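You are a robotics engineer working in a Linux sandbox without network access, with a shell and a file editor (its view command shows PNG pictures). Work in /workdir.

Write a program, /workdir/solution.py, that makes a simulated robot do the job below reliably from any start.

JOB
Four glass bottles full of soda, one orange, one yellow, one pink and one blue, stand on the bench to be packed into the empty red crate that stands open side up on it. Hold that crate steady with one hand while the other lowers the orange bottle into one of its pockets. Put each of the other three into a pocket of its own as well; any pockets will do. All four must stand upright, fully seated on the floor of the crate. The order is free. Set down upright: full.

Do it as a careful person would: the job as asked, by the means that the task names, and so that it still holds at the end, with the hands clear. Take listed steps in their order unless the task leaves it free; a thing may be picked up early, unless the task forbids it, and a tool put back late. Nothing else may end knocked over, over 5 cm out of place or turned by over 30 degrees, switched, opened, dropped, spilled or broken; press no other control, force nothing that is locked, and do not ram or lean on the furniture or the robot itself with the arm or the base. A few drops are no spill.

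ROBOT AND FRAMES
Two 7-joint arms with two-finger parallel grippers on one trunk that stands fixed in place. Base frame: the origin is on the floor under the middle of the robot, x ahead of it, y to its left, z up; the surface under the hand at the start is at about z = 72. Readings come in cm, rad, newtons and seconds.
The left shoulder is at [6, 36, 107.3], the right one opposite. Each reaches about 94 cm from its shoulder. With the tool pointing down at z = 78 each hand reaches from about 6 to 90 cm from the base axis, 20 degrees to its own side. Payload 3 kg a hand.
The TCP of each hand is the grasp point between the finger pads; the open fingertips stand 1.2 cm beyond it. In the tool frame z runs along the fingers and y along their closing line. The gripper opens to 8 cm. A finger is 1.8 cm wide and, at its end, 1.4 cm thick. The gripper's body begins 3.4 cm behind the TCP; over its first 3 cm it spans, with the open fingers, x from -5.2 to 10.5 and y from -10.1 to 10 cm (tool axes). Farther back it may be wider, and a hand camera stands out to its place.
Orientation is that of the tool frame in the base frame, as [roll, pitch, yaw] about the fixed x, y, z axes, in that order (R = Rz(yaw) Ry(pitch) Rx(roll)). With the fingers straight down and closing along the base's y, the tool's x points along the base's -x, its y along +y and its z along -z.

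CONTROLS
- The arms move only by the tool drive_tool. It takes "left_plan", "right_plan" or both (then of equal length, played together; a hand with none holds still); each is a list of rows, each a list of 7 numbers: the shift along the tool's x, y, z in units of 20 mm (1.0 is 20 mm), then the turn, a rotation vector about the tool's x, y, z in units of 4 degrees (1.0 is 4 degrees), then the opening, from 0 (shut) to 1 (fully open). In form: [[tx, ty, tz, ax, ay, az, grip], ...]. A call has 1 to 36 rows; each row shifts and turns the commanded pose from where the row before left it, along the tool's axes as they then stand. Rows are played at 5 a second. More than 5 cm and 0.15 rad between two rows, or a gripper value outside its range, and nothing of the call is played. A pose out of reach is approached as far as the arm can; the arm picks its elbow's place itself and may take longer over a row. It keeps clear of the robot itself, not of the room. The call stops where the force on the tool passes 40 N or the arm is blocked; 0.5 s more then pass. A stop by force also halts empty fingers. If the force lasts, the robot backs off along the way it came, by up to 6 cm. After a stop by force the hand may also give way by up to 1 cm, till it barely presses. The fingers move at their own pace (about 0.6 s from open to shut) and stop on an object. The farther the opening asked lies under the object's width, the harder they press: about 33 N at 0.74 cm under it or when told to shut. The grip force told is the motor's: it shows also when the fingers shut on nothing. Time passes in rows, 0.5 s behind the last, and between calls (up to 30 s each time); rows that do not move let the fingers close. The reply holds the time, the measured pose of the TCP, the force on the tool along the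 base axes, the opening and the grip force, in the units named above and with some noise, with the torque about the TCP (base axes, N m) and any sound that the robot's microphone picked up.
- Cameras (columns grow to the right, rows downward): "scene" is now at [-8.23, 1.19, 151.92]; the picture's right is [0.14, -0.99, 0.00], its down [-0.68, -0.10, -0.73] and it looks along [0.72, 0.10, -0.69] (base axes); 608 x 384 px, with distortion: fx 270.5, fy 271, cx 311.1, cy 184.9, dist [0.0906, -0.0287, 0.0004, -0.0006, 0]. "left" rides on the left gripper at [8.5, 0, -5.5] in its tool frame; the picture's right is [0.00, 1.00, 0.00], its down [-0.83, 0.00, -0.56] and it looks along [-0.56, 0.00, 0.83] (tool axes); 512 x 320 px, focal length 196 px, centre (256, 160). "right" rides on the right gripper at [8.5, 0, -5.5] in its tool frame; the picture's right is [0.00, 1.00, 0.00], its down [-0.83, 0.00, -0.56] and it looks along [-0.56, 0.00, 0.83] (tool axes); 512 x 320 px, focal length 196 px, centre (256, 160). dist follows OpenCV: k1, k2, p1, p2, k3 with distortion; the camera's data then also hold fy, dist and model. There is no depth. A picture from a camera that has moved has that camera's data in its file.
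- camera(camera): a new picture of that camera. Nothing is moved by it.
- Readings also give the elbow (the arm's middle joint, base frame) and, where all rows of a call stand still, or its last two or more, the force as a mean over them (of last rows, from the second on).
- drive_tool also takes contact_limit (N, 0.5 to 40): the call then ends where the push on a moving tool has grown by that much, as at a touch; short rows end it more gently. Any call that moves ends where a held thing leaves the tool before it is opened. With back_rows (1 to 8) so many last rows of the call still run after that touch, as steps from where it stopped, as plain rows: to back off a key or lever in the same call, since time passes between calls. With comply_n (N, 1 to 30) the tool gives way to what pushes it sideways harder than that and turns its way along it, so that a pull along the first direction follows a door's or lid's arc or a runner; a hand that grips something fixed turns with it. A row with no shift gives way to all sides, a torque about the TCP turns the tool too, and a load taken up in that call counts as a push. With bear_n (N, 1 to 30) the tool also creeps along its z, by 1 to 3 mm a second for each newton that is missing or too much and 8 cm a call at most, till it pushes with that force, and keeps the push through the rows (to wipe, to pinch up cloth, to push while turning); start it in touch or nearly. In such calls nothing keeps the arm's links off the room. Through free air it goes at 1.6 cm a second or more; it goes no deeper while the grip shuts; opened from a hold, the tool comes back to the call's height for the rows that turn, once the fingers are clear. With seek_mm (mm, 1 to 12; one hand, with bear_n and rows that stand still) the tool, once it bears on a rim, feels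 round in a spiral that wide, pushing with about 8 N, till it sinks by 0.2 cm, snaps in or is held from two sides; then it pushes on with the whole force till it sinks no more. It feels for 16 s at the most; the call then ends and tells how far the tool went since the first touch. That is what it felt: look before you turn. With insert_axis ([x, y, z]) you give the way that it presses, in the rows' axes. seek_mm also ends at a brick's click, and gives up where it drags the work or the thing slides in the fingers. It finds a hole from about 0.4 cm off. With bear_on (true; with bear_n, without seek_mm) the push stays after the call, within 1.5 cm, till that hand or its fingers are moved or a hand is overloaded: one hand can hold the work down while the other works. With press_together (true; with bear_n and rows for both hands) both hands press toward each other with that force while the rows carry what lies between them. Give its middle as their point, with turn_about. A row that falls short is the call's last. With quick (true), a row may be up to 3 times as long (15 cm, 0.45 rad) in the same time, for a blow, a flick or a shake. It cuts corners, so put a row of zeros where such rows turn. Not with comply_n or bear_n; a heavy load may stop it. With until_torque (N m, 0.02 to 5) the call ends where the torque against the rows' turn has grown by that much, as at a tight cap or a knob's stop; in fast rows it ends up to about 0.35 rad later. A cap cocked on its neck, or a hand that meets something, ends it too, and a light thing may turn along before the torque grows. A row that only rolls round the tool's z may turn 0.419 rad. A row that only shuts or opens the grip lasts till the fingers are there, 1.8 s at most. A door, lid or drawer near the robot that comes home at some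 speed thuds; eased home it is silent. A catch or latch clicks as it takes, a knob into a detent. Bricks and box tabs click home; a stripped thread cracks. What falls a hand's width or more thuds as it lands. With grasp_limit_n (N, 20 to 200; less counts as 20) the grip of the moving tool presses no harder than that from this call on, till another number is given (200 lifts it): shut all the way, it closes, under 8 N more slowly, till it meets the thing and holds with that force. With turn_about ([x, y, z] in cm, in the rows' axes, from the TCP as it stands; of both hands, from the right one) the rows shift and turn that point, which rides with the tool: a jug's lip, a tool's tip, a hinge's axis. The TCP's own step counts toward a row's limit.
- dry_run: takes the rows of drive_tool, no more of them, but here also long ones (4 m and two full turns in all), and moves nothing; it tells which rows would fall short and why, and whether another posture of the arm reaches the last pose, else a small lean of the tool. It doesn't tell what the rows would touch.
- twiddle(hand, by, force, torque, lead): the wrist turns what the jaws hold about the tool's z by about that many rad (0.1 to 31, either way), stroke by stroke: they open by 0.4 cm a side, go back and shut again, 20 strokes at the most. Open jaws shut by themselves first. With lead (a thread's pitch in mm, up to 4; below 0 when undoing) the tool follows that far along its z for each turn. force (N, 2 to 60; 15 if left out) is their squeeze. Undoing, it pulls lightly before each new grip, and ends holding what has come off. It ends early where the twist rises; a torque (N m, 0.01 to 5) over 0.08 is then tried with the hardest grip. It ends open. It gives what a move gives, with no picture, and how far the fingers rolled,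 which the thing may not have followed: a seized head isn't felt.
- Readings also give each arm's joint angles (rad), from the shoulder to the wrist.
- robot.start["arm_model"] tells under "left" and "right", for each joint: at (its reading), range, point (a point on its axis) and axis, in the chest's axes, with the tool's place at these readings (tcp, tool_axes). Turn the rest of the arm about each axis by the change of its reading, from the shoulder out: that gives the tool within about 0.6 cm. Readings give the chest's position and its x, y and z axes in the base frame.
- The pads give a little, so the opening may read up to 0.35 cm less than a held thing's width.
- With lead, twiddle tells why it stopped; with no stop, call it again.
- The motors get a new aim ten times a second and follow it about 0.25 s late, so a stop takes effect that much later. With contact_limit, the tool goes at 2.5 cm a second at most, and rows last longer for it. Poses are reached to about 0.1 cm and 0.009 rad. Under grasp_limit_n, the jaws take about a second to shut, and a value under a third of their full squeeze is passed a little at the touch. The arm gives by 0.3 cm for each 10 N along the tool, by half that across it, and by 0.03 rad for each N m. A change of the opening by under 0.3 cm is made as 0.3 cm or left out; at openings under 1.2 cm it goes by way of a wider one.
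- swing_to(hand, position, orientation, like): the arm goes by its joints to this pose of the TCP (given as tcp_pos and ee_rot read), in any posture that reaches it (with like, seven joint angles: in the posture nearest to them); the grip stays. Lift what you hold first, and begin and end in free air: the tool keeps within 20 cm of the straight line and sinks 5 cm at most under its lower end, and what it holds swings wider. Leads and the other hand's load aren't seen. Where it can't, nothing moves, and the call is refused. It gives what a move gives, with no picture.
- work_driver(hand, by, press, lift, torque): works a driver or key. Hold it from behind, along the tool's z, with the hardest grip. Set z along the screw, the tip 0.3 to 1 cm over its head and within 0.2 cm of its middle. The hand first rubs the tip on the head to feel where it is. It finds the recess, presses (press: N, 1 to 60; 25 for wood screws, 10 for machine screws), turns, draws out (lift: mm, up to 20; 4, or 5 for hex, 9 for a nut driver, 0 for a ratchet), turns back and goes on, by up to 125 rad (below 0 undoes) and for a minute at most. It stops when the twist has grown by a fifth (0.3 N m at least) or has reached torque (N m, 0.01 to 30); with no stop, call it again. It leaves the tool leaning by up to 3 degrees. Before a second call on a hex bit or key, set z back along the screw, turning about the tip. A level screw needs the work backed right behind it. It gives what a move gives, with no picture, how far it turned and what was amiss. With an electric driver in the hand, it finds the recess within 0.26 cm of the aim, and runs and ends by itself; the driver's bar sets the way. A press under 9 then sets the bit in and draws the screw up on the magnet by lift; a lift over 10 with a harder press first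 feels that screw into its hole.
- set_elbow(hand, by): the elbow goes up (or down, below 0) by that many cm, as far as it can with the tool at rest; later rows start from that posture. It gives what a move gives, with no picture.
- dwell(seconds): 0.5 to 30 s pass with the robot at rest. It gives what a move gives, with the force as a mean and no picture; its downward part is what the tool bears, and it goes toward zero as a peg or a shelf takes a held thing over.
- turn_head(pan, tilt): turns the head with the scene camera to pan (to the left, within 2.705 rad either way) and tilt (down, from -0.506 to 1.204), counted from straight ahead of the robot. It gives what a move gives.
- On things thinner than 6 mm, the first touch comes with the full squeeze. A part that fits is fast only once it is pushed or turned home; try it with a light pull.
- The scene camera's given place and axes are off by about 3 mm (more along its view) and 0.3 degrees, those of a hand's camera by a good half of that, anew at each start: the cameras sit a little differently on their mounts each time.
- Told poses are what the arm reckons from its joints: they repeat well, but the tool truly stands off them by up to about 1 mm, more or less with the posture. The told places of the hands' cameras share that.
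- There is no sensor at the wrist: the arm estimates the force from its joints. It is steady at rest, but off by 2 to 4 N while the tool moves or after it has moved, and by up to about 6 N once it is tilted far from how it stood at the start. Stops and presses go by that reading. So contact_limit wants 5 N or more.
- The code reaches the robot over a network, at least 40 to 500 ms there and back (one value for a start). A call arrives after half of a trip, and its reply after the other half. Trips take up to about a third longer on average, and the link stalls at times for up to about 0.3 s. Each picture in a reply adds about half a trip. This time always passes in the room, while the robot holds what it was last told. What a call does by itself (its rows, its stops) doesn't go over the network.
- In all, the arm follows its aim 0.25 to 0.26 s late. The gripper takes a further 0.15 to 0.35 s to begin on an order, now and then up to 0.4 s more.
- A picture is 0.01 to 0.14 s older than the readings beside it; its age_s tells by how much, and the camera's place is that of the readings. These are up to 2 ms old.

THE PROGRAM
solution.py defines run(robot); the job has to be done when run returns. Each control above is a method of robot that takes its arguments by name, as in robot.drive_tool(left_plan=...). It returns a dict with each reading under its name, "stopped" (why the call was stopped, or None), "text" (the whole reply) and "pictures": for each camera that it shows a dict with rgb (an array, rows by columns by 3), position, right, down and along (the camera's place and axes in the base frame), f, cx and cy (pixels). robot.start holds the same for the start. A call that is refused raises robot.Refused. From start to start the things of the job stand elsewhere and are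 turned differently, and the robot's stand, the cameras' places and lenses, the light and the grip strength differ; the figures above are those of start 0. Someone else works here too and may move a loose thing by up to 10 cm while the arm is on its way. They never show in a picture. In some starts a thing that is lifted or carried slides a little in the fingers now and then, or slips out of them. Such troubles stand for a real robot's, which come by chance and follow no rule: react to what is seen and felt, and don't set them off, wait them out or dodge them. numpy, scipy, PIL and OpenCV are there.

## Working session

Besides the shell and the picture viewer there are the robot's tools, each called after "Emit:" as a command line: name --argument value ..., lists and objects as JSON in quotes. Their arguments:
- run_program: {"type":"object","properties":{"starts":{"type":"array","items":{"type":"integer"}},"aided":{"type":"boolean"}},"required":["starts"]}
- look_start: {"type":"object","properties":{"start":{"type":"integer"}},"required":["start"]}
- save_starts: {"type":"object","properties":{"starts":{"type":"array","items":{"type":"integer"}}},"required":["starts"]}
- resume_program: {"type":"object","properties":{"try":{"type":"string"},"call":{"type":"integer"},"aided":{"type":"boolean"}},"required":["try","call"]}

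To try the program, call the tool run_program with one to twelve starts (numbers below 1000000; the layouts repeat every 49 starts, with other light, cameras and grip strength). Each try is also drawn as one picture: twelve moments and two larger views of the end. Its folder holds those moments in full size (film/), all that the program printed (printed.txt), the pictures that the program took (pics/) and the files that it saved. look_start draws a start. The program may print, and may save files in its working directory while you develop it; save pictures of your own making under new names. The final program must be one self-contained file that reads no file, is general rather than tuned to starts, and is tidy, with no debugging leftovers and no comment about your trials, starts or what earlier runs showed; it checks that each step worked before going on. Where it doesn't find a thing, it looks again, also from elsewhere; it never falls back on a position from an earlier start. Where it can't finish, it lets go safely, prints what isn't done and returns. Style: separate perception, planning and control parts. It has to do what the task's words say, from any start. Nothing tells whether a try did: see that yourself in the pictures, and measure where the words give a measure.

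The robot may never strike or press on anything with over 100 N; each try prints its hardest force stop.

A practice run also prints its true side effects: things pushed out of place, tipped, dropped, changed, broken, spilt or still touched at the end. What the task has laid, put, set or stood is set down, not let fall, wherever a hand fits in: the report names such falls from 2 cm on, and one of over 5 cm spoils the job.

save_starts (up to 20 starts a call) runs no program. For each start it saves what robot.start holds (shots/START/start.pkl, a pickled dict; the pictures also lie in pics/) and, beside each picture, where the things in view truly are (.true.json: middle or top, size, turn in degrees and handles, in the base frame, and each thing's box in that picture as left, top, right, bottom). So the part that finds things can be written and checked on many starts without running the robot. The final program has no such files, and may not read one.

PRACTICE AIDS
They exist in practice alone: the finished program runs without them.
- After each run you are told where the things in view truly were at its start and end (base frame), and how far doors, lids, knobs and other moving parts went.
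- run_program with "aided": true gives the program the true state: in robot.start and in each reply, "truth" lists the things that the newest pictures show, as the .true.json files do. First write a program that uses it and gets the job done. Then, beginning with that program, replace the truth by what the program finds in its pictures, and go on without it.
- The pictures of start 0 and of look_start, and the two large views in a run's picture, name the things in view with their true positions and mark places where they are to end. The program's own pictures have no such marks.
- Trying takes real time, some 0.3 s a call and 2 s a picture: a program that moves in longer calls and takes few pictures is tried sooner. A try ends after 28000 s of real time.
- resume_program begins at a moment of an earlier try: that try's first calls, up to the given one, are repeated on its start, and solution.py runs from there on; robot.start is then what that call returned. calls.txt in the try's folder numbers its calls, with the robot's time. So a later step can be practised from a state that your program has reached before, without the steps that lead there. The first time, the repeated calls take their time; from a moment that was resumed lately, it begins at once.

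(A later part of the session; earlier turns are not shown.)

```bash
cd /workdir && cat runs/006_start0/printed.txt | cut -c1-220 | head -150; ls runs/006_start0
```

```text
  #1 t2.8 survey/go_to_lookout/follow l n10 [41.99, 46.07, 134.0] F[-0.3, 1.5, 0.9] w7.99 q7 -0.185  
  #2 t6.2 survey/go_to_lookout/follow r n13 [41.99, -46.01, 133.97] F[-0.4, 1.0, 2.2] w7.99 q7 -0.159  
   >find_crates [(59.6, 8.0, 1.2), (93.6, -59.7, -16.5), (71.2, 75.2, 72.9)] [1.2s]
   >find_bottle orange [48.16 33.1  72.  ] [0. 0. 1.] err [0.16 0.1  0.  ] ttilt 0 [0.2s]
   >find_bottle yellow [57.55 42.74 72.  ] [0. 0. 1.] err [0.25 0.24 0.  ] ttilt 0 [0.2s]
   >find_bottle pink [ 48.32 -27.94  72.  ] [0. 0. 1.] err [0.32 0.06 0.  ] ttilt 0 [0.1s]
   >find_bottle blue [ 64.14 -23.9   72.  ] [0. 0. 1.] err [0.34 0.   0.  ] ttilt 0 [0.3s]
  #6 t12.5 survey/go_to_lookout/follow l n11 [56.01, 27.97, 127.91] F[-1.0, 0.6, -0.5] w7.99 q7 0.152  
  #7 t15.4 survey/go_to_lookout/follow r n11 [56.03, -28.07, 128.04] F[0.7, 0.9, 0.5] w7.99 q7 0.161  
   >find_crates [(59.6, 8.0, 1.2), (93.5, -59.7, -16.3), (71.2, 75.2, 73.1)] [2.0s]
   >find_bottle orange [48.17 33.11 72.  ] [0. 0. 1.] err [0.17 0.11 0.  ] ttilt 0 [0.4s]
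   >find_bottle yellow [57.54 42.74 72.  ] [0. 0. 1.] err [0.24 0.24 0.  ] ttilt 0 [0.2s]
   >find_bottle pink [ 48.21 -27.96  72.  ] [0. 0. 1.] err [0.21 0.04 0.  ] ttilt 0 [0.2s]
   >find_bottle blue [ 64.07 -23.92  72.  ] [0. 0. 1.] err [ 0.27 -0.02  0.  ] ttilt 0 [0.3s]
  #11 t22.9 survey/go_to_lookout/follow l n11 [41.99, 45.96, 134.1] F[-0.7, 0.0, 0.7] w7.99 q7 -0.187  
  #12 t25.9 survey/go_to_lookout/follow r n11 [42.05, -46.07, 133.94] F[1.1, 0.3, 1.1] w7.99 q7 -0.168  
   >plan_packing |orange left c2.9 (4, 2) h106>226 l6 |yellow left c0.9 (2, 1) h163>129 l0 |pink right c0.8 (2, 2) h232>234 l0 |blue right c0.8 (3, 2) h232>234 l0 [20.9s]
  #13 t47.8 pack/go_to_lookout/follow r n1 [42.04, -46.08, 133.98] F[0.3, -0.7, 1.1] w7.99 q7 -0.159  
  #14 t49.1 pack/set_gap l n1 [42.03, 45.93, 134.09] F[-1.7, -0.1, -0.4] w6.41 q7 -0.178  
  #15 t52.9 pack/travel/follow l n15 [48.09, 33.11, 115.91] F[-2.4, 1.2, 1.7] w6.41 q7 -1.197  
  #16 t53.9 pack/travel/follow l n1 [48.18, 33.13, 116.04] F[-2.0, 0.4, 1.1] w6.41 q7 -1.196  
   >fit_crate 59.60 7.90 1.1 sup 0.84 sp [0.06 0.04] err [0.1 0.1] -0.9 [0.1s]
   >find_bottle orange [48.09 32.56 72.  ] [0. 0. 1.] err [ 0.09 -0.44  0.  ] ttilt 0 [0.1s]
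   >find_bottle yellow [56.53 42.24 72.  ] [0. 0. 1.] err [-0.77 -0.26  0.  ] ttilt 0 [0.1s]
   >find_bottle pink [ 48.32 -27.98  72.  ] [0. 0. 1.] err [0.32 0.02 0.  ] ttilt 0 [0.1s]
   >find_bottle blue [ 64.17 -23.89  72.  ] [0. 0. 1.] err [0.37 0.01 0.  ] ttilt 0 [0.1s]
  #20 t57.1 pack/hold_crate/set_gap r n1 [42.0, -46.09, 134.02] F[0.9, 0.5, 1.5] w5.0 q7 -0.161  
  #21 t61.6 pack/hold_crate/travel/follow r n18 [38.55, -3.44, 115.83] F[-1.0, -0.1, 1.2] w5.0 q7 -0.92  
  #22 t62.6 pack/hold_crate/travel/follow r n1 [38.62, -3.46, 116.0] F[-0.5, 0.3, 1.4] w5.0 q7 -0.925  
   >fit_crate 59.53 7.86 1.2 sup 0.83 sp [0.03 0.04] err [0.03 0.06] -0.8 [0.1s]
   >find_bottle orange [48.08 32.29 72.  ] [0. 0. 1.] err [ 0.08 -0.71  0.  ] ttilt 0 [0.1s]
   >find_bottle yellow [56.52 42.24 72.  ] [0. 0. 1.] err [-0.78 -0.26  0.  ] ttilt 0 [0.1s]
   >find_bottle pink [ 48.4  -27.94  72.  ] [0. 0. 1.] err [0.4  0.06 0.  ] ttilt 0 [0.1s]
   >find_bottle blue [ 64.48 -23.96  72.  ] [0. 0. 1.] err [ 0.68 -0.06  0.  ] ttilt 0 [0.1s]
  #26 t66.4 pack/hold_crate/follow r n6 [38.59, -3.55, 110.45] F[-0.2, 1.4, 0.2] w5.0 q7 -0.944  
  #27 t69.0 pack/hold_crate/feel r n9 [38.56, -3.56, 105.98] F[-0.4, -0.4, 0.8] w5.0 q7 -0.97  
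  #28 t71.0 pack/hold_crate/set_gap r n1 [38.58, -3.54, 105.99] F[0.9, -1.2, 0.7] w0.79 q7 -0.969  
   >fit_standing_bottle orange [48.1  32.38 72.  ] sup 0.50 sp [0.12 0.14] err [ 0.1  -0.62  0.  ] ttilt 0 [0.0s]
  #30 t72.5 pack/grasp/follow l n1 [48.04, 32.29, 115.91] F[-0.8, 0.8, -1.0] w6.41 q7 -1.173  
  #31 t80.3 pack/grasp/feel l n18 [48.11, 32.38, 98.36] F[-0.7, 1.4, -1.2] w6.41 q7 -1.258  
   >fit_standing_bottle orange [47.98 32.37 72.  ] sup 0.55 sp [0.06 0.09] err [-0.02 -0.63  0.  ] ttilt 0 [0.0s]
  #33 t81.7 pack/grasp/follow l n1 [48.04, 32.37, 98.39] F[-0.6, 0.7, -0.9] w6.41 q7 -1.25  
  #34 t84.9 pack/grasp/feel l n12 [47.94, 32.37, 92.77] F[-0.6, 1.7, -0.9] w6.41 q7 -1.323  
   >fit_standing_bottle orange [47.97 32.75 72.  ] sup 0.78 sp [0.04 0.06] err [-0.03 -0.25  0.  ] ttilt 0 [0.0s]
  #36 t86.3 pack/grasp/follow l n1 [47.98, 32.77, 92.83] F[-1.2, 2.6, -0.2] w6.41 q7 -1.326  
  #37 t88.2 pack/grasp/set_gap l n1 [48.02, 32.74, 92.83] F[-0.8, 2.9, 0.5] w3.6 q7 -1.328  
  #38 t90.3 pack/carry/follow l n7 [48.02, 32.78, 95.25] F[-0.9, -1.0, -6.5] w3.6 q7 -1.297  
   >fit_held_bottle orange d [ 0.01  0.06 -0.04] [0.39 0.04] tilt 0.3 sup 0.71 err [-0.07 -0.26 -0.02] ttilt 0 [0.0s]
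  #40 t95.3 pack/carry/follow l n19 [48.15, 32.83, 130.85] F[-1.3, -1.2, -7.4] w3.6 q7 -1.169  
   >fit_held_bottle orange d [0.04 0.01 0.32] [-1.61  0.42] tilt 1.4 sup 0.86 err [-0.08  0.1   0.3 ] ttilt 1 [0.0s]
  #42 t102.2 pack/carry/follow l n28 [66.65, 12.71, 130.87] F[-0.8, -0.4, -6.6] w3.6 q7 1.178  
   >fit_held_bottle orange d [ 0.06 -0.11  0.  ] [0.88 0.04] tilt 0.5 sup 0.96 err [-0.11  0.01  0.42] ttilt 0 [0.0s]
   >fit_crate 59.50 8.10 1.3 sup 0.92 sp [0.06 0.04] err [-0.   0.3] -0.7 [0.0s]
  #44 t106.2 pack/carry/follow l n14 [69.82, 11.73, 111.93] F[1.0, 1.4, -6.3] w3.6 q7 1.216  
   >fit_held_bottle orange d [ 0.07 -0.01  0.26] [-0.7   0.43] tilt 1.5 sup 0.85 err [-0.26 -0.15  0.54] ttilt 0 [0.0s]
   >fit_crate 59.53 8.05 1.2 sup 0.95 sp [0.03 0.03] err [0.03 0.25] -0.8 [0.0s]
  #46 t107.7 pack/carry/follow l n1 [70.0, 11.52, 111.84] F[0.5, -0.3, -7.5] w3.6 q7 1.239  
  #47 t108.6 pack/insert/follow l n1 [70.03, 11.64, 111.82] F[0.4, -0.6, -7.4] w3.6 q7 1.225  
  #48 t116.6 pack/insert/feel l n36 [69.98, 11.64, 94.4] F[-1.6, -0.8, -6.0] w3.6 q7 1.279  
  #49 t118.8 pack/insert/feel l n15 [70.02, 11.68, 93.69] F[-1.4, -1.2, -4.5] w3.6 q7 1.281 stopped in row 7 (left hand): the force on the tool changed by as much as was asked; the commanded pose now lies on the row's li
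   >fit_held_bottle orange d [ 0.    0.04 -0.17] [0.59 0.01] tilt 1.4 sup 0.49 err [-0.12 -0.09  0.33] ttilt 1 [0.0s]
  #51 t120.7 pack/let_go/set_gap l n1 [69.98, 11.69, 93.72] F[-0.7, -0.8, 1.3] w5.22 q7 1.276  
  #52 t124.6 pack/let_go/follow l n16 [69.97, 11.62, 115.98] F[-3.7, 3.4, -0.6] w5.22 q7 1.222  
   >fit_standing_bottle orange [69.7  11.35 72.8 ] sup 0.27 sp [0.23 0.24] err [-0.4  -0.55  0.  ] ttilt 0 [0.0s]
Setback: the orange bottle isn't under the hand.
  #54 t126.8 let_go/set_gap r n1 [38.53, -3.56, 106.03] F[-1.2, 1.0, 0.8] w5.22 q7 -0.969  
  #55 t129.3 let_go/follow r n9 [38.52, -3.63, 115.99] F[-0.2, 1.2, -0.9] w5.22 q7 -0.932  
  #56 t133.8 survey/go_to_lookout/follow l n18 [42.03, 45.95, 134.2] F[-0.2, 0.4, 1.2] w5.22 q7 -0.127  
  #57 t138.1 survey/go_to_lookout/follow r n18 [41.97, -46.02, 134.03] F[-0.5, 1.5, -0.8] w5.22 q7 -0.168  
   >find_crates [(59.6, 7.9, 1.0), (93.8, -59.7, -16.3), (75.7, 66.7, -17.1)] [1.0s]
   >find_bottle yellow [57.47 42.65 72.  ] [0. 0. 1.] err [0.17 0.15 0.  ] ttilt 0 [0.1s]
   >find_bottle pink [ 48.31 -27.98  72.  ] [0. 0. 1.] err [0.31 0.02 0.  ] ttilt 0 [0.1s]
   >find_bottle blue [ 64.17 -23.85  72.  ] [0. 0. 1.] err [0.37 0.05 0.  ] ttilt 0 [0.1s]
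  #61 t143.7 survey/go_to_lookout/follow l n11 [55.98, 27.91, 128.0] F[-0.5, 0.4, -0.7] w5.22 q7 0.159  
  #62 t146.7 survey/go_to_lookout/follow r n11 [56.0, -27.96, 128.01] F[-0.4, -0.1, -0.6] w5.22 q7 0.152  
   >find_crates [(59.6, 8.0, 1.1), (93.6, -59.7, -16.3), (71.2, 75.2, 73.3)] [1.6s]
   >find_bottle yellow [57.49 42.67 72.  ] [0. 0. 1.] err [0.19 0.17 0.  ] ttilt 0 [0.2s]
   >find_bottle pink [ 48.21 -27.92  72.  ] [0. 0. 1.] err [0.21 0.08 0.  ] ttilt 0 [0.1s]
   >find_bottle blue [ 64.07 -23.88  72.  ] [0. 0. 1.] err [0.27 0.02 0.  ] ttilt 0 [0.1s]
  #66 t152.8 survey/go_to_lookout/follow l n11 [41.96, 46.04, 134.02] F[-0.9, 1.2, -0.4] w5.22 q7 -0.122  
  #67 t155.9 survey/go_to_lookout/follow r n11 [41.99, -45.99, 134.12] F[0.3, 1.4, 1.5] w5.22 q7 -0.162  
   >plan_packing |yellow left c1.0 (3, 1) h106>99 l0 |pink right c1.0 (2, 1) h128>129 l0 |blue right c0.8 (2, 2) h232>234 l0 [10.4s]
  #68 t167.2 pack/go_to_lookout/follow r n1 [42.0, -45.99, 134.01] F[-0.7, 1.5, 2.4] w5.22 q7 -0.154  
  #69 t168.4 pack/set_gap l n1 [41.99, 46.02, 134.01] F[-2.4, 1.4, 0.5] w6.41 q7 -0.122  
  #70 t172.2 pack/travel/follow l n15 [57.48, 42.69, 115.93] F[-1.0, -0.1, 0.8] w6.41 q7 -1.365  
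   >fit_crate 59.57 7.90 1.2 sup 0.87 sp [0.06 0.05] err [0.07 0.1 ] -0.8 [0.1s]
   >find_bottle yellow [57.41 42.59 72.  ] [0. 0. 1.] err [0.11 0.09 0.  ] ttilt 0 [0.1s]
   >find_bottle pink [ 48.34 -27.96  72.  ] [0. 0. 1.] err [0.34 0.04 0.  ] ttilt 0 [0.1s]
   >find_bottle blue [ 64.22 -23.89  72.  ] [0. 0. 1.] err [0.42 0.01 0.  ] ttilt 0 [0.1s]
   >fit_standing_bottle yellow [57.37 41.94 72.  ] sup 0.45 sp [0.12 0.26] err [ 0.07 -0.56  0.  ] ttilt 0 [0.0s]
  #75 t175.4 pack/grasp/follow l n1 [57.29, 42.02, 116.05] F[-0.4, 1.1, 1.4] w6.41 q7 -1.351  
  #76 t183.4 pack/grasp/feel l n18 [57.34, 41.76, 98.17] F[-1.2, -0.5, 0.5] w6.41 q7 -1.429  
   >fit_standing_bottle yellow [57.36 42.3  72.  ] sup 0.39 sp [0.07 0.13] err [ 0.06 -0.2   0.  ] ttilt 0 [0.0s]
Setback: the yellow bottle isn't under the hand.
  #78 t187.2 let_go/follow l n13 [57.32, 41.86, 116.0] F[0.2, 2.7, -0.2] w6.41 q7 -1.361  
  #79 t191.1 survey/go_to_lookout/follow l n15 [42.02, 45.96, 133.94] F[0.0, 0.2, -1.3] w6.41 q7 -0.122  
  #80 t192.1 survey/go_to_lookout/follow r n1 [42.05, -45.97, 133.98] F[-1.2, 1.2, 1.5] w5.22 q7 -0.162  
   >find_crates [(59.6, 7.9, 1.0), (93.8, -59.7, -16.3), (75.7, 66.7, -17.1)] [1.0s]
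   >find_bottle yellow [57.52 42.72 72.  ] [0. 0. 1.] err [0.22 0.22 0.  ] ttilt 0 [0.1s]
   >find_bottle pink [ 48.33 -27.97  72.  ] [0. 0. 1.] err [0.33 0.03 0.  ] ttilt 0 [0.1s]
   >find_bottle blue [ 64.14 -23.85  72.  ] [0. 0. 1.] err [0.34 0.05 0.  ] ttilt 0 [0.1s]
  #84 t197.4 survey/go_to_lookout/follow l n11 [56.15, 28.03, 127.95] F[1.3, 0.6, 1.5] w6.41 q7 0.166  
  #85 t200.6 survey/go_to_lookout/follow r n11 [55.97, -27.99, 127.93] F[0.6, -0.5, -0.1] w5.22 q7 0.152  
   >find_crates [(59.5, 8.0, 1.1), (93.6, -59.7, -16.3), (71.1, 75.2, 73.2)] [1.5s]
   >find_bottle yellow [57.5  42.67 72.  ] [0. 0. 1.] err [0.2  0.17 0.  ] ttilt 0 [0.2s]
   >find_bottle pink [ 48.03 -27.88  72.  ] [0. 0. 1.] err [0.03 0.12 0.  ] ttilt 0 [0.1s]
   >find_bottle blue [ 64.05 -23.88  72.  ] [0. 0. 1.] err [0.25 0.02 0.  ] ttilt 0 [0.2s]
  #89 t206.9 survey/go_to_lookout/follow l n11 [42.04, 45.98, 134.12] F[0.8, -0.1, -0.5] w6.41 q7 -0.122  
  #90 t209.9 survey/go_to_lookout/follow r n11 [41.96, -45.94, 134.02] F[1.1, 0.0, 0.4] w5.22 q7 -0.164  
   >plan_packing |yellow left c1.0 (3, 1) h106>99 l0 |pink right c1.0 (2, 1) h128>129 l0 |blue right c0.8 (2, 2) h232>234 l0 [11.0s]
  #91 t221.9 pack/set_gap l n1 [42.05, 45.97, 134.13] F[-0.6, 0.3, -1.0] w6.41 q7 -0.122  
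  #92 t225.7 pack/travel/follow l n15 [57.58, 42.67, 115.99] F[-1.2, 1.5, 0.4] w6.41 q7 -1.37  
  #93 t226.7 pack/travel/follow l n1 [57.43, 42.66, 116.02] F[-2.7, 1.5, 0.6] w6.41 q7 -1.367  
   >fit_crate 59.55 7.91 1.2 sup 0.87 sp [0.06 0.05] err [0.05 0.11] -0.8 [0.1s]
   >find_bottle yellow [57.42 42.56 72.  ] [0. 0. 1.] err [0.12 0.06 0.  ] ttilt 0 [0.1s]
   >find_bottle pink [ 48.36 -27.93  72.  ] [0. 0. 1.] err [0.36 0.07 0.  ] ttilt 0 [0.1s]
   >find_bottle blue [ 64.18 -23.86  72.  ] [0. 0. 1.] err [0.38 0.04 0.  ] ttilt 0 [0.1s]
   >fit_standing_bottle yellow [57.95 40.74 72.  ] sup 0.45 sp [0.16 0.16] err [ 0.65 -1.76  0.  ] ttilt 0 [0.0s]
  #98 t230.5 pack/grasp/follow l n5 [57.98, 40.71, 116.05] F[-0.7, 2.5, -0.7] w6.41 q7 -1.335  
  #99 t238.5 pack/grasp/feel l n18 [57.99, 40.72, 98.16] F[-0.6, 0.5, 0.3] w6.41 q7 -1.41  
   >fit_standing_bottle yellow [57.33 42.28 72.  ] sup 0.39 sp [0.07 0.1 ] err [ 0.03 -0.22  0.  ] ttilt 0 [0.0s]
Setback: the yellow bottle isn't under the hand.
  #101 t242.3 let_go/follow l n13 [57.99, 40.8, 116.03] F[-2.9, 0.8, -0.4] w6.41 q7 -1.342  
  #102 t246.0 survey/go_to_lookout/follow l n15 [41.97, 46.0, 133.96] F[-0.4, 1.8, -0.2] w6.41 q7 -0.117  
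  #103 t247.0 survey/go_to_lookout/follow r n1 [42.0, -46.01, 134.04] F[0.9, 0.4, 0.0] w5.22 q7 -0.168  
   >find_crates [(59.6, 7.9, 1.0), (93.8, -59.7, -16.3), (75.7, 66.7, -17.1)] [0.7s]
   >find_bottle yellow [57.48 42.68 72.  ] [0. 0. 1.] err [0.18 0.18 0.  ] ttilt 0 [0.1s]
   >find_bottle pink [ 48.32 -27.97  72.  ] [0. 0. 1.] err [0.32 0.03 0.  ] ttilt 0 [0.0s]
   >find_bottle blue [ 64.13 -23.86  72.  ] [0. 0. 1.] err [0.33 0.04 0.  ] ttilt 0 [0.1s]
  #107 t252.3 survey/go_to_lookout/follow l n11 [56.03, 28.06, 127.92] F[-0.7, -0.6, -0.6] w6.41 q7 0.159  
  #108 t255.2 survey/go_to_lookout/follow r n11 [56.12, -28.05, 127.94] F[0.5, -1.3, 1.5] w5.22 q7 0.152  
   >find_crates [(59.6, 8.0, 1.1), (93.5, -59.7, -16.3), (71.1, 75.2, 73.2)] [1.5s]
   >find_bottle yellow [57.48 42.64 72.  ] [0. 0. 1.] err [0.18 0.14 0.  ] ttilt 0 [0.2s]
   >find_bottle pink [ 48.17 -27.95  72.  ] [0. 0. 1.] err [0.17 0.05 0.  ] ttilt 0 [0.1s]
   >find_bottle blue [ 64.04 -23.9   72.  ] [0. 0. 1.] err [ 0.24 -0.    0.  ] ttilt 0 [0.2s]
  #112 t261.4 survey/go_to_lookout/follow l n11 [42.02, 45.99, 134.03] F[-1.3, 0.2, 0.7] w6.41 q7 -0.113  
  #113 t264.5 survey/go_to_lookout/follow r n11 [41.92, -45.89, 134.01] F[1.8, 0.7, 1.5] w5.22 q7 -0.166  
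   >plan_packing |yellow left c1.0 (3, 1) h106>99 l0 |pink right c1.0 (2, 1) h128>129 l0 |blue right c0.8 (2, 2) h232>234 l0 [12.7s]
  #114 t278.2 pack/go_to_lookout/follow r n1 [41.96, -45.99, 134.03] F[1.5, 0.9, 1.0] w5.22 q7 -0.168  
  #115 t279.2 pack/set_gap l n1 [42.03, 45.96, 134.03] F[-1.4, 0.2, -1.2] w6.41 q7 -0.113  
  #116 t283.0 pack/travel/follow l n15 [57.41, 42.64, 115.86] F[-0.9, 0.7, -0.2] w6.41 q7 -1.361  
  #117 t284.0 pack/travel/follow l n1 [57.47, 42.69, 116.08] F[-2.8, -0.1, 1.0] w6.41 q7 -1.363  
   >fit_crate 59.56 7.90 1.2 sup 0.88 sp [0.06 0.05] err [0.06 0.1 ] -0.8 [0.1s]
   >find_bottle yellow [57.46 42.61 72.  ] [0. 0. 1.] err [0.16 0.11 0.  ] ttilt 0 [0.1s]
   >find_bottle pink [ 48.37 -27.97  72.  ] [0. 0. 1.] err [0.37 0.03 0.  ] ttilt 0 [0.1s]
   >find_bottle blue [ 64.21 -23.86  72.  ] [0. 0. 1.] err [0.41 0.04 0.  ] ttilt 0 [0.1s]
   >fit_standing_bottle yellow [57.44 42.08 72.  ] sup 0.39 sp [0.12 0.32] err [ 0.14 -0.42  0.  ] ttilt 0 [0.0s]
Setback: the yellow bottle isn't under the hand.
  #122 t289.8 survey/go_to_lookout/follow l n15 [42.01, 46.01, 133.96] F[-1.6, 0.6, 1.2] w6.41 q7 -0.117  
  #123 t290.7 survey/go_to_lookout/follow r n1 [42.01, -46.0, 134.02] F[-1.7, 0.4, 1.5] w5.22 q7 -0.171  
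calls.txt
film
film.png
log.pkl
pics
printed.txt
solution.py
```

```bash
cd /workdir && cat src/a_head.py src/b_percept.py
```

```text
"""Pack four soda bottles into the empty red crate.

Parts: known shapes, perception (pictures to poses), planning (poses to paths)
and control (paths to robot calls).  Lengths are in cm, angles in rad.
"""
from collections import namedtuple
from dataclasses import dataclass, field

import cv2
import numpy as np
from scipy.optimize import linear_sum_assignment
from scipy.spatial.transform import Rotation

# ---------------------------------------------------------------------------
# Known shapes
# ---------------------------------------------------------------------------

UP = np.array([0.0, 0.0, 1.0])
BENCH = 72.0
HANDS = ("left", "right")
COLOURS = ("orange", "yellow", "pink", "blue")

# Crate, in its own frame: origin under its middle, x along its length.
CRATE_HALF = np.array([21.65, 14.8])
CRATE_HEIGHT = 35.0
WALL = 0.9
CRATE_FLOOR = 0.8
DIVIDER_TOP = 10.8
POST_TOP = 18.0
PITCH = 6.8
RIM = BENCH + CRATE_HEIGHT
POCKETS = [(i, j) for i in range(6) for j in range(4)]
# Where the windows are, along the wall and up it: first in the end walls, then in the side walls.
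WINDOW_SPANS = (((-10.0, -1.2), (1.2, 10.0)), ((-17.55, -8.3), (-5.15, 5.15), (8.3, 17.55)))
WINDOW_HEIGHTS = (((9.2, 21.95), (26.2, 30.95)), ((9.2, 21.95), (24.7, 30.7)))

# Bottle, as (height over its foot, radius).
BOTTLE_HEIGHT = 22.8
BOTTLE_PROFILE = ((0.0, 2.9), (8.0, 2.9), (14.0, 2.5), (19.5, 1.95), (22.8, 1.85))
SODA_PROFILE = ((6.2, 2.5), (10.5, 2.42), (14.2, 2.05))
LABEL_PROFILE = ((2.4, 2.9), (6.2, 2.9))
NECK = 20.8


def unit(v):
    return v / np.maximum(np.linalg.norm(v, axis=-1, keepdims=True), 1e-9)


def level(angle):
    """Horizontal unit vectors with the given headings."""
    return np.stack([np.cos(angle), np.sin(angle), np.zeros_like(angle)], axis=-1)


@dataclass
class Crate:
    """A crate standing on the bench."""
    x: float
    y: float
    yaw: float

    @property
    def origin(self):
        return np.array([self.x, self.y, BENCH])

    @property
    def axes(self):
        return np.array([level(self.yaw), level(self.yaw + np.pi / 2), UP])

    def local(self, points):
        return (points - self.origin) @ self.axes.T

    def world(self, points):
        return np.asarray(points) @ self.axes + self.origin

    def seat(self, pocket):
        """The middle of a pocket's floor."""
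        return self.world([(pocket[0] - 2.5) * PITCH, (pocket[1] - 1.5) * PITCH, CRATE_FLOOR])


@dataclass
class Bottle:
    """A bottle: the middle of its foot and the direction from foot to mouth."""
    foot: np.ndarray
    axis: np.ndarray = field(default_factory=UP.copy)

    def at(self, height):
        return self.foot + np.multiply.outer(height, self.axis)

    @property
    def tilt(self):
        return float(np.arccos(np.clip(self.axis[2], -1.0, 1.0)))

    def rings(self, profile, count):
        """Points round the bottle at each (height, radius) of a profile."""
        side = unit(np.cross(self.axis, [0.6, 0.8, 0.0] if self.axis[2] > 0.7 else UP))
        angle = np.linspace(0, 2 * np.pi, count, endpoint=False)
        circle = np.outer(np.cos(angle), side) + np.outer(np.sin(angle), np.cross(self.axis, side))
        return np.array([self.at(height) + radius * circle for height, radius in profile])


@dataclass
class Scene:
    """What is known of the bench."""
    crate: Crate
    neighbours: list
    bottles: dict = field(default_factory=dict)
    packed: dict = field(default_factory=dict)


# ---------------------------------------------------------------------------
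# Perception
# ---------------------------------------------------------------------------

# Colour classes: hue range in degrees, width of its soft edge, least saturation.
PAINTS = {
    "red crate": (-4.0, 9.0, 2.0, 0.50),
    "orange crate": (8.5, 19.0, 2.0, 0.55),
    "orange": (22.0, 39.0, 4.0, 0.58),
    "yellow": (43.0, 75.0, 6.0, 0.32),
    "pink": (-40.0, -3.0, 4.0, 0.33),
    "blue": (200.0, 232.0, 10.0, 0.36),
    "label": (30.0, 56.0, 6.0, 0.52),
}


def ramp(value, middle, width):
    return np.clip((value - middle) / width + 0.5, 0.0, 1.0)


class View:
    """One picture, with its camera and its colour classes."""

    def __init__(self, picture):
        self.origin = np.array(picture["position"], float)
        self.axes = np.array([picture[k] for k in ("right", "down", "along")], float)
        self.focal = np.array([picture["f"], picture.get("fy", picture["f"])], float)
        self.centre = np.array([picture["cx"], picture["cy"]], float) - 0.5
        self.lens = np.zeros(5) if picture.get("dist") is None else np.array(picture["dist"], float)
        self.rgb = np.asarray(picture["rgb"], np.float32) / 255
        self.hsv = cv2.cvtColor(cv2.GaussianBlur(self.rgb, (0, 0), 0.6), cv2.COLOR_RGB2HSV)
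        self.usable = np.ones(self.rgb.shape[:2], np.float32)
        self.masks = {}

    def mask(self, paint):
        if paint not in self.masks:
            low, high, soft, saturation = PAINTS[paint]
            hue = (self.hsv[..., 0] + 60) % 360 - 60
            self.masks[paint] = (ramp(hue, low, soft) * ramp(-hue, -high, soft)
                                 * ramp(self.hsv[..., 1], saturation, 0.12) * ramp(self.hsv[..., 2], 0.12, 0.06))
        return self.masks[paint]

    def project(self, points):
        """Pixels of points; those behind or far beside the camera land outside the picture."""
        local = (points - self.origin) @ self.axes.T
        depth = np.maximum(local[..., 2], 1e-3)
        x, y = np.clip(local[..., 0] / depth, -2, 2), np.clip(local[..., 1] / depth, -2, 2)
        k1, k2, p1, p2, k3 = self.lens
        r2 = np.minimum(x * x + y * y, 2.5)
        gain = 1 + r2 * (k1 + r2 * (k2 + r2 * k3))
        bent = np.stack([x * gain + 2 * p1 * x * y + p2 * (r2 + 2 * x * x),
                         y * gain + 2 * p2 * x * y + p1 * (r2 + 2 * y * y)], axis=-1)
        return bent * self.focal + self.centre

    @staticmethod
    def sample(image, pixels):
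        """Bilinear samples of an image at a 2-D array of pixels; zero outside it."""
        return cv2.remap(image, np.asarray(pixels, np.float32), None, cv2.INTER_LINEAR)

    def block(self, points):
        """Leave out the part of the picture that a convex body covers."""
        hull = cv2.convexHull(np.round(self.project(points.reshape(-1, 3))).astype(np.int32))
        cv2.fillConvexPoly(self.usable, hull, 0.0)

    def block_balls(self, centres, radii):
        """Leave out the parts of the picture that balls in front of the camera cover."""
        angle = np.linspace(0, 2 * np.pi, 12, endpoint=False)[:, None]
        for centre, radius in zip(centres, radii):
            if (centre - self.origin) @ self.axes[2] > radius:
                ray = unit(centre - self.origin)
                side = unit(np.cross(ray, self.axes[1]))
                self.block(centre + radius * (np.cos(angle) * side + np.sin(angle) * np.cross(ray, side)))


def crate_hides(crate, origin, points, beyond=False, windows=True):
    """Whether the crate cuts the sight lines from origin to points (or, with beyond, through them)."""
    start = crate.local(origin)
    ray = crate.local(points) - start
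    ray = np.where(np.abs(ray) < 1e-6, 1e-6, ray)
    end = np.inf if beyond else 1.0
    hidden = np.zeros(ray.shape[:-1], bool)
    for normal, along in ((0, 1), (1, 0)):
        for face in np.outer([-1, 1], [CRATE_HALF[normal], CRATE_HALF[normal] - WALL]).ravel():
            t = (face - start[normal]) / ray[..., normal]
            s, z = start[along] + t * ray[..., along], start[2] + t * ray[..., 2]
            window = (windows & np.any([(s > a) & (s < b) for a, b in WINDOW_SPANS[normal]], axis=0)
                      & np.any([(z > a) & (z < b) for a, b in WINDOW_HEIGHTS[normal]], axis=0))
            hidden |= (t > 0) & (t < end) & (np.abs(s) < CRATE_HALF[along]) & (z > 0) & (z < CRATE_HEIGHT) & ~window
    t = (DIVIDER_TOP - start[2]) / ray[..., 2]
    over_pockets = np.all(np.abs(start[:2] + t[..., None] * ray[..., :2]) < CRATE_HALF, axis=-1)
    return hidden | ((t > 0) & (t < end) & over_pockets)


def crate_edges(windows):
    """Points on a crate's straight edges in its own frame, with the edges' directions."""
    points, directions = [], []

    def edge(normal, face, first, last, trim):
        order = [0, 1, 2] if normal == 0 else [1, 0, 2]
        a, b = np.array([face, *first])[order], np.array([face, *last])[order]
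        length = np.linalg.norm(b - a)
        for distance in np.linspace(trim, length - trim, max(2, int(length / 1.3))):
            points.append(a + (b - a) * distance / length)
            directions.append((b - a) / length)

    for normal, along in ((0, 1), (1, 0)):
        half = CRATE_HALF[along]
        for sign in (-1, 1):
            outer = sign * CRATE_HALF[normal]
            for z in (0.0, CRATE_HEIGHT):
                edge(normal, outer, (-half, z), (half, z), 1.5)
            corner = (half if normal == 0 else -half) * sign
            edge(normal, outer, (corner, 0.0), (corner, CRATE_HEIGHT), 1.5)
            for face in (outer, outer - sign * WALL) if windows else ():
                for a, b in WINDOW_SPANS[normal]:
                    for low, high in WINDOW_HEIGHTS[normal]:
                        for z in (low, high):
                            edge(normal, face, (a, z), (b, z), 2.2)
                        for s in (a, b):
                            edge(normal, face, (s, low), (s, high), 2.2)
    return np.array(points), np.array(directions)


def find_steps(view, mask, pixels, normals, reach):
    """Along each outward normal, how far off the mask ends (px) and how clearly."""
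    spacing, span = 0.5, 5
    offsets = np.arange(-reach - span * spacing, reach + (span + 0.5) * spacing, spacing)
    line = pixels[:, None] + offsets[:, None] * normals[:, None]
    value, usable = view.sample(mask, line), view.sample(view.usable, line)
    kernel = np.r_[np.ones(span), 0.0, -np.ones(span)][None] / span
    step = cv2.filter2D(value, -1, kernel) * (cv2.erode(usable, np.ones((1, 2 * span + 1))) > 0.99)
    best = span + np.argmax((step * (1 - 0.3 * np.abs(offsets) / reach))[:, span:-span], axis=1)
    rows = np.arange(len(pixels))
    # The edge lies where the colour itself changes fastest, close to the mask's end.
    change = np.linalg.norm(np.gradient(view.sample(view.rgb, line), axis=1), axis=2)
    near = best[:, None] + np.arange(-3, 4)
    weight = change[rows[:, None], near] ** 3 + 1e-12
    return (weight * offsets[near]).sum(axis=1) / weight.sum(axis=1), ramp(step[rows, best], 0.5, 0.3)


Fit = namedtuple("Fit", "values spread support")


def fit_outline(values, prior, views, outline, paint, reaches):
    """Adjust pose values until a model's outline lies on the colour edges in the views.

    outline(values, view) gives a function from values to the outline's points, and their
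    outward normals in the picture.  prior is how far each value is expected to be off.
    """
    values = np.array(values, float)
    first, stiffness = values.copy(), np.diag(1 / np.square(prior))
    for reach in reaches:
        slopes, offsets, weights = [np.zeros((0, len(values)))], [np.zeros(0)], [np.zeros(0)]
        for view in views:
            place, normals = outline(values, view)
            pixels = view.project(place(values))
            seen = view.sample(view.usable, pixels[None])[0] > 0.99 if len(pixels) else np.zeros(0, bool)
            if seen.any():
                moved = [view.project(place(values + nudge)) - pixels for nudge in 1e-3 * np.eye(len(values))]
                slopes.append(1e3 * np.einsum("knd,nd->nk", moved, normals)[seen])
                offset, weight = find_steps(view, view.mask(paint), pixels[seen], normals[seen], reach)
                offsets.append(offset)
                weights.append(weight)
        slope, offset, weight = map(np.concatenate, (slopes, offsets, weights))
        change = np.zeros(len(values))
        for scale in np.geomspace(reach, max(0.7, reach / 5), 5):
            trust = weight / (1 + ((offset - slope @ change) / scale) ** 2) ** 2
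            normal_matrix = (slope.T * trust) @ slope / 4 + stiffness
            change = np.linalg.solve(normal_matrix, slope.T @ (trust * offset) / 4 + stiffness @ (first - values))
        values += change
    support = np.sum(weight * (np.abs(offset - slope @ change) < 1.5)) / max(len(weight), 12)
    return Fit(values, np.sqrt(np.diag(np.linalg.inv(normal_matrix))), float(support))


OPEN_CRATE_EDGES = crate_edges(windows=True)
PLAIN_CRATE_EDGES = crate_edges(windows=False)


def fit_crate(crate, views, paint="red crate", windows=True, reaches=(10, 6, 3, 2)):
    """The crate's pose refined against the views, and the fit."""
    points, directions = OPEN_CRATE_EDGES if windows else PLAIN_CRATE_EDGES

    def outline(values, view):
        guess = Crate(*values)
        at = guess.world(points)
        across = unit(np.cross(directions @ guess.axes, at - view.origin))
        ahead, behind = (crate_hides(guess, view.origin, at + s * across, beyond=True) for s in (0.1, -0.1))
        outward = across * np.where(behind, 1.0, -1.0)[:, None]
        free = (ahead != behind) & ~crate_hides(guess, view.origin, at + 0.8 * outward, beyond=True)
        pixels = view.project(at[free])
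        tangent = unit(view.project(at[free] + 0.1 * directions[free] @ guess.axes) - pixels)
        normals = view.project(at[free] + 0.1 * outward[free]) - pixels
        normals = unit(normals - tangent * np.sum(normals * tangent, axis=1, keepdims=True))
        return (lambda v: Crate(*v).world(points[free])), normals

    fit = fit_outline([crate.x, crate.y, crate.yaw], [5.0, 5.0, 0.3], views, outline, paint, reaches)
    return Crate(*fit.values), fit


def rectangle_band(yaw, inset, size=29):
    """A kernel, 1 cm a cell, that averages along the crate's outline moved inward by inset."""
    cell = np.arange(-size, size + 1.0)
    local = Crate(0.0, 0.0, yaw).axes[:2, :2] @ np.stack(np.meshgrid(cell, cell, indexing="ij")).reshape(2, -1)
    depth = np.min(CRATE_HALF[:, None] - np.abs(local), axis=0).reshape(len(cell), -1)
    band = np.maximum(1 - np.abs(depth - inset), 0.0)
    return (band / band.sum()).astype(np.float32)


def search_crates(views, paint, count):
    """Rough poses of the crates of one colour, best first, from their top and bottom outlines."""
    xs, ys = np.arange(0.0, 140.0), np.arange(-125.0, 125.0)
    evidence = np.zeros((len(xs), len(ys)), np.float32)
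    for z in (BENCH + 0.5, RIM - 0.5):
        plane = np.stack(np.meshgrid(xs, ys, [z], indexing="ij"), axis=-1)[:, :, 0]
        total, seen = 0.0, 0.5
        for view in views:
            pixels = view.project(plane)
            usable = view.sample(view.usable, pixels)
            total, seen = total + usable * (view.sample(view.mask(paint), pixels) - 0.4), seen + usable
        evidence += total / seen
    yaws = np.radians(np.arange(-90.0, 90.0, 3.0))
    scores = np.array([cv2.filter2D(evidence, -1, rectangle_band(yaw, 1.0) - 0.8 * rectangle_band(yaw, -2.0),
                                    borderType=cv2.BORDER_CONSTANT) for yaw in yaws])
    found = []
    for _ in range(count):
        k, i, j = np.unravel_index(np.argmax(scores), scores.shape)
        found.append((Crate(xs[i], ys[j], yaws[k]), float(scores[k, i, j])))
        scores[:, np.hypot(*np.meshgrid(xs - xs[i], ys - ys[j], indexing="ij")) < 2 * CRATE_HALF[1]] = -np.inf
    return found


def bottle_outline(bottle_from, profile, hidden):
    """An outline function for fit_outline: the rim of the picture of a bottle's section."""
    def outline(values, view):
        def rings(v):
            return bottle_from(v).rings(profile, 48).reshape(-1, 3)

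        pixels = view.project(rings(values))
        corners = cv2.convexHull(pixels.astype(np.float32), returnPoints=False).ravel()
        first, second = corners, np.roll(corners, -1)
        pieces = np.clip(np.linalg.norm(pixels[second] - pixels[first], axis=1) // 2, 1, 16).astype(int)
        share = np.concatenate([(np.arange(n) + 0.5) / n for n in pieces])[:, None]
        first, second = np.repeat(first, pieces), np.repeat(second, pieces)

        def points(v):
            at = rings(v)
            return at[first] * (1 - share) + at[second] * share

        normals = unit(pixels[second] - pixels[first])[:, ::-1] * [1, -1]
        normals *= np.sign(np.sum(normals * (pixels[first] - pixels.mean(axis=0)), axis=1, keepdims=True))
        free = ~hidden(view, points(values))
        return (lambda v: points(v)[free]), normals[free]
    return outline


def hidden_by_crates(crate, neighbours):
    """A test of which points the crates hide from a view."""
    def hidden(view, points):
        return np.any([crate_hides(each, view.origin, points, windows=each is crate)
                       for each in [crate, *neighbours]], axis=0)
    return hidden


def soda_evidence(feet, axes, colour, views, hidden):
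    """For many guessed bottles: how well the views show a soda column of that colour there."""
    column = feet[:, None] + np.linspace(7.5, 13.5, 4)[:, None] * axes[:, None]
    total, seen = 0.0, 0.5
    for view in views:
        ray = unit(column - view.origin)
        across = unit(np.cross(axes[:, None], ray))
        along = np.cross(ray, across)
        inside = np.concatenate([column + s * across for s in (-1.3, 0.0, 1.3)], axis=1)
        outside = np.concatenate([column - 4.2 * across, column + 4.2 * across,
                                  column[:, -1:] + 0.7 * axes[:, None] + 3.6 * along[:, -1:]], axis=1)
        pixels = view.project(inside)
        visible = view.sample(view.usable, pixels) * ~hidden(view, inside)
        around = view.sample(view.mask(colour), view.project(outside)).mean(axis=1, keepdims=True)
        total = total + np.mean(visible * (view.sample(view.mask(colour), pixels) - around), axis=1)
        seen = seen + visible.mean(axis=1)
    return total / seen


def search_bottle(colour, views, crates, hidden, count=3):
    """The likeliest places of a bottle that stands on the bench, each with its evidence."""
    cells = np.stack(np.meshgrid(np.arange(22.0, 100.0), np.arange(-75.0, 75.0), [BENCH], indexing="ij"),
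                     axis=-1)[:, :, 0]
    coloured = np.any([view.sample(view.mask(colour), view.project(cells + 11 * UP)) > 0.5 for view in views], axis=0)
    free = np.all([np.any(np.abs(crate.local(cells)[..., :2]) > CRATE_HALF + 1.5, axis=-1) for crate in crates], axis=0)
    feet, found = cells[coloured & free], []
    if len(feet):
        evidence = soda_evidence(feet, np.tile(UP, (len(feet), 1)), colour, views, hidden)
        while len(found) < count and evidence.max() > 0.15:
            best = int(np.argmax(evidence))
            found.append((Bottle(feet[best]), float(evidence[best])))
            evidence[np.linalg.norm(feet - feet[best], axis=1) < 6] = 0.0
    return found


def fit_standing_bottle(bottle, colour, views, hidden, reaches=(8, 4, 2)):
    """A standing bottle's place refined against the views, and the fit."""
    def bottle_from(values):
        return Bottle(np.array([*values, bottle.foot[2]]))

    fit = fit_outline(bottle.foot[:2], [2.0, 2.0], views, bottle_outline(bottle_from, SODA_PROFILE, hidden),
                      colour, reaches)
    return bottle_from(fit.values), fit


def fit_held_bottle(bottle, heading, colour, view):
    """The pose of a bottle that hangs in the jaws, refined against that hand's view, and the fit."""
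    axes = np.array([level(heading), level(heading + np.pi / 2), UP])

    def bottle_from(values):
        axis = unit(bottle.axis + values[3:] @ axes[:2])
        return Bottle(bottle.at(NECK) + values[:3] @ axes - NECK * axis, axis)

    outline = bottle_outline(bottle_from, SODA_PROFILE, lambda _, points: np.zeros(len(points), bool))
    fit = fit_outline(np.zeros(5), [0.25, 0.15, 0.6, 0.05, 0.02], [view], outline, colour, (12, 8, 4, 2))
    return bottle_from(fit.values), fit
```

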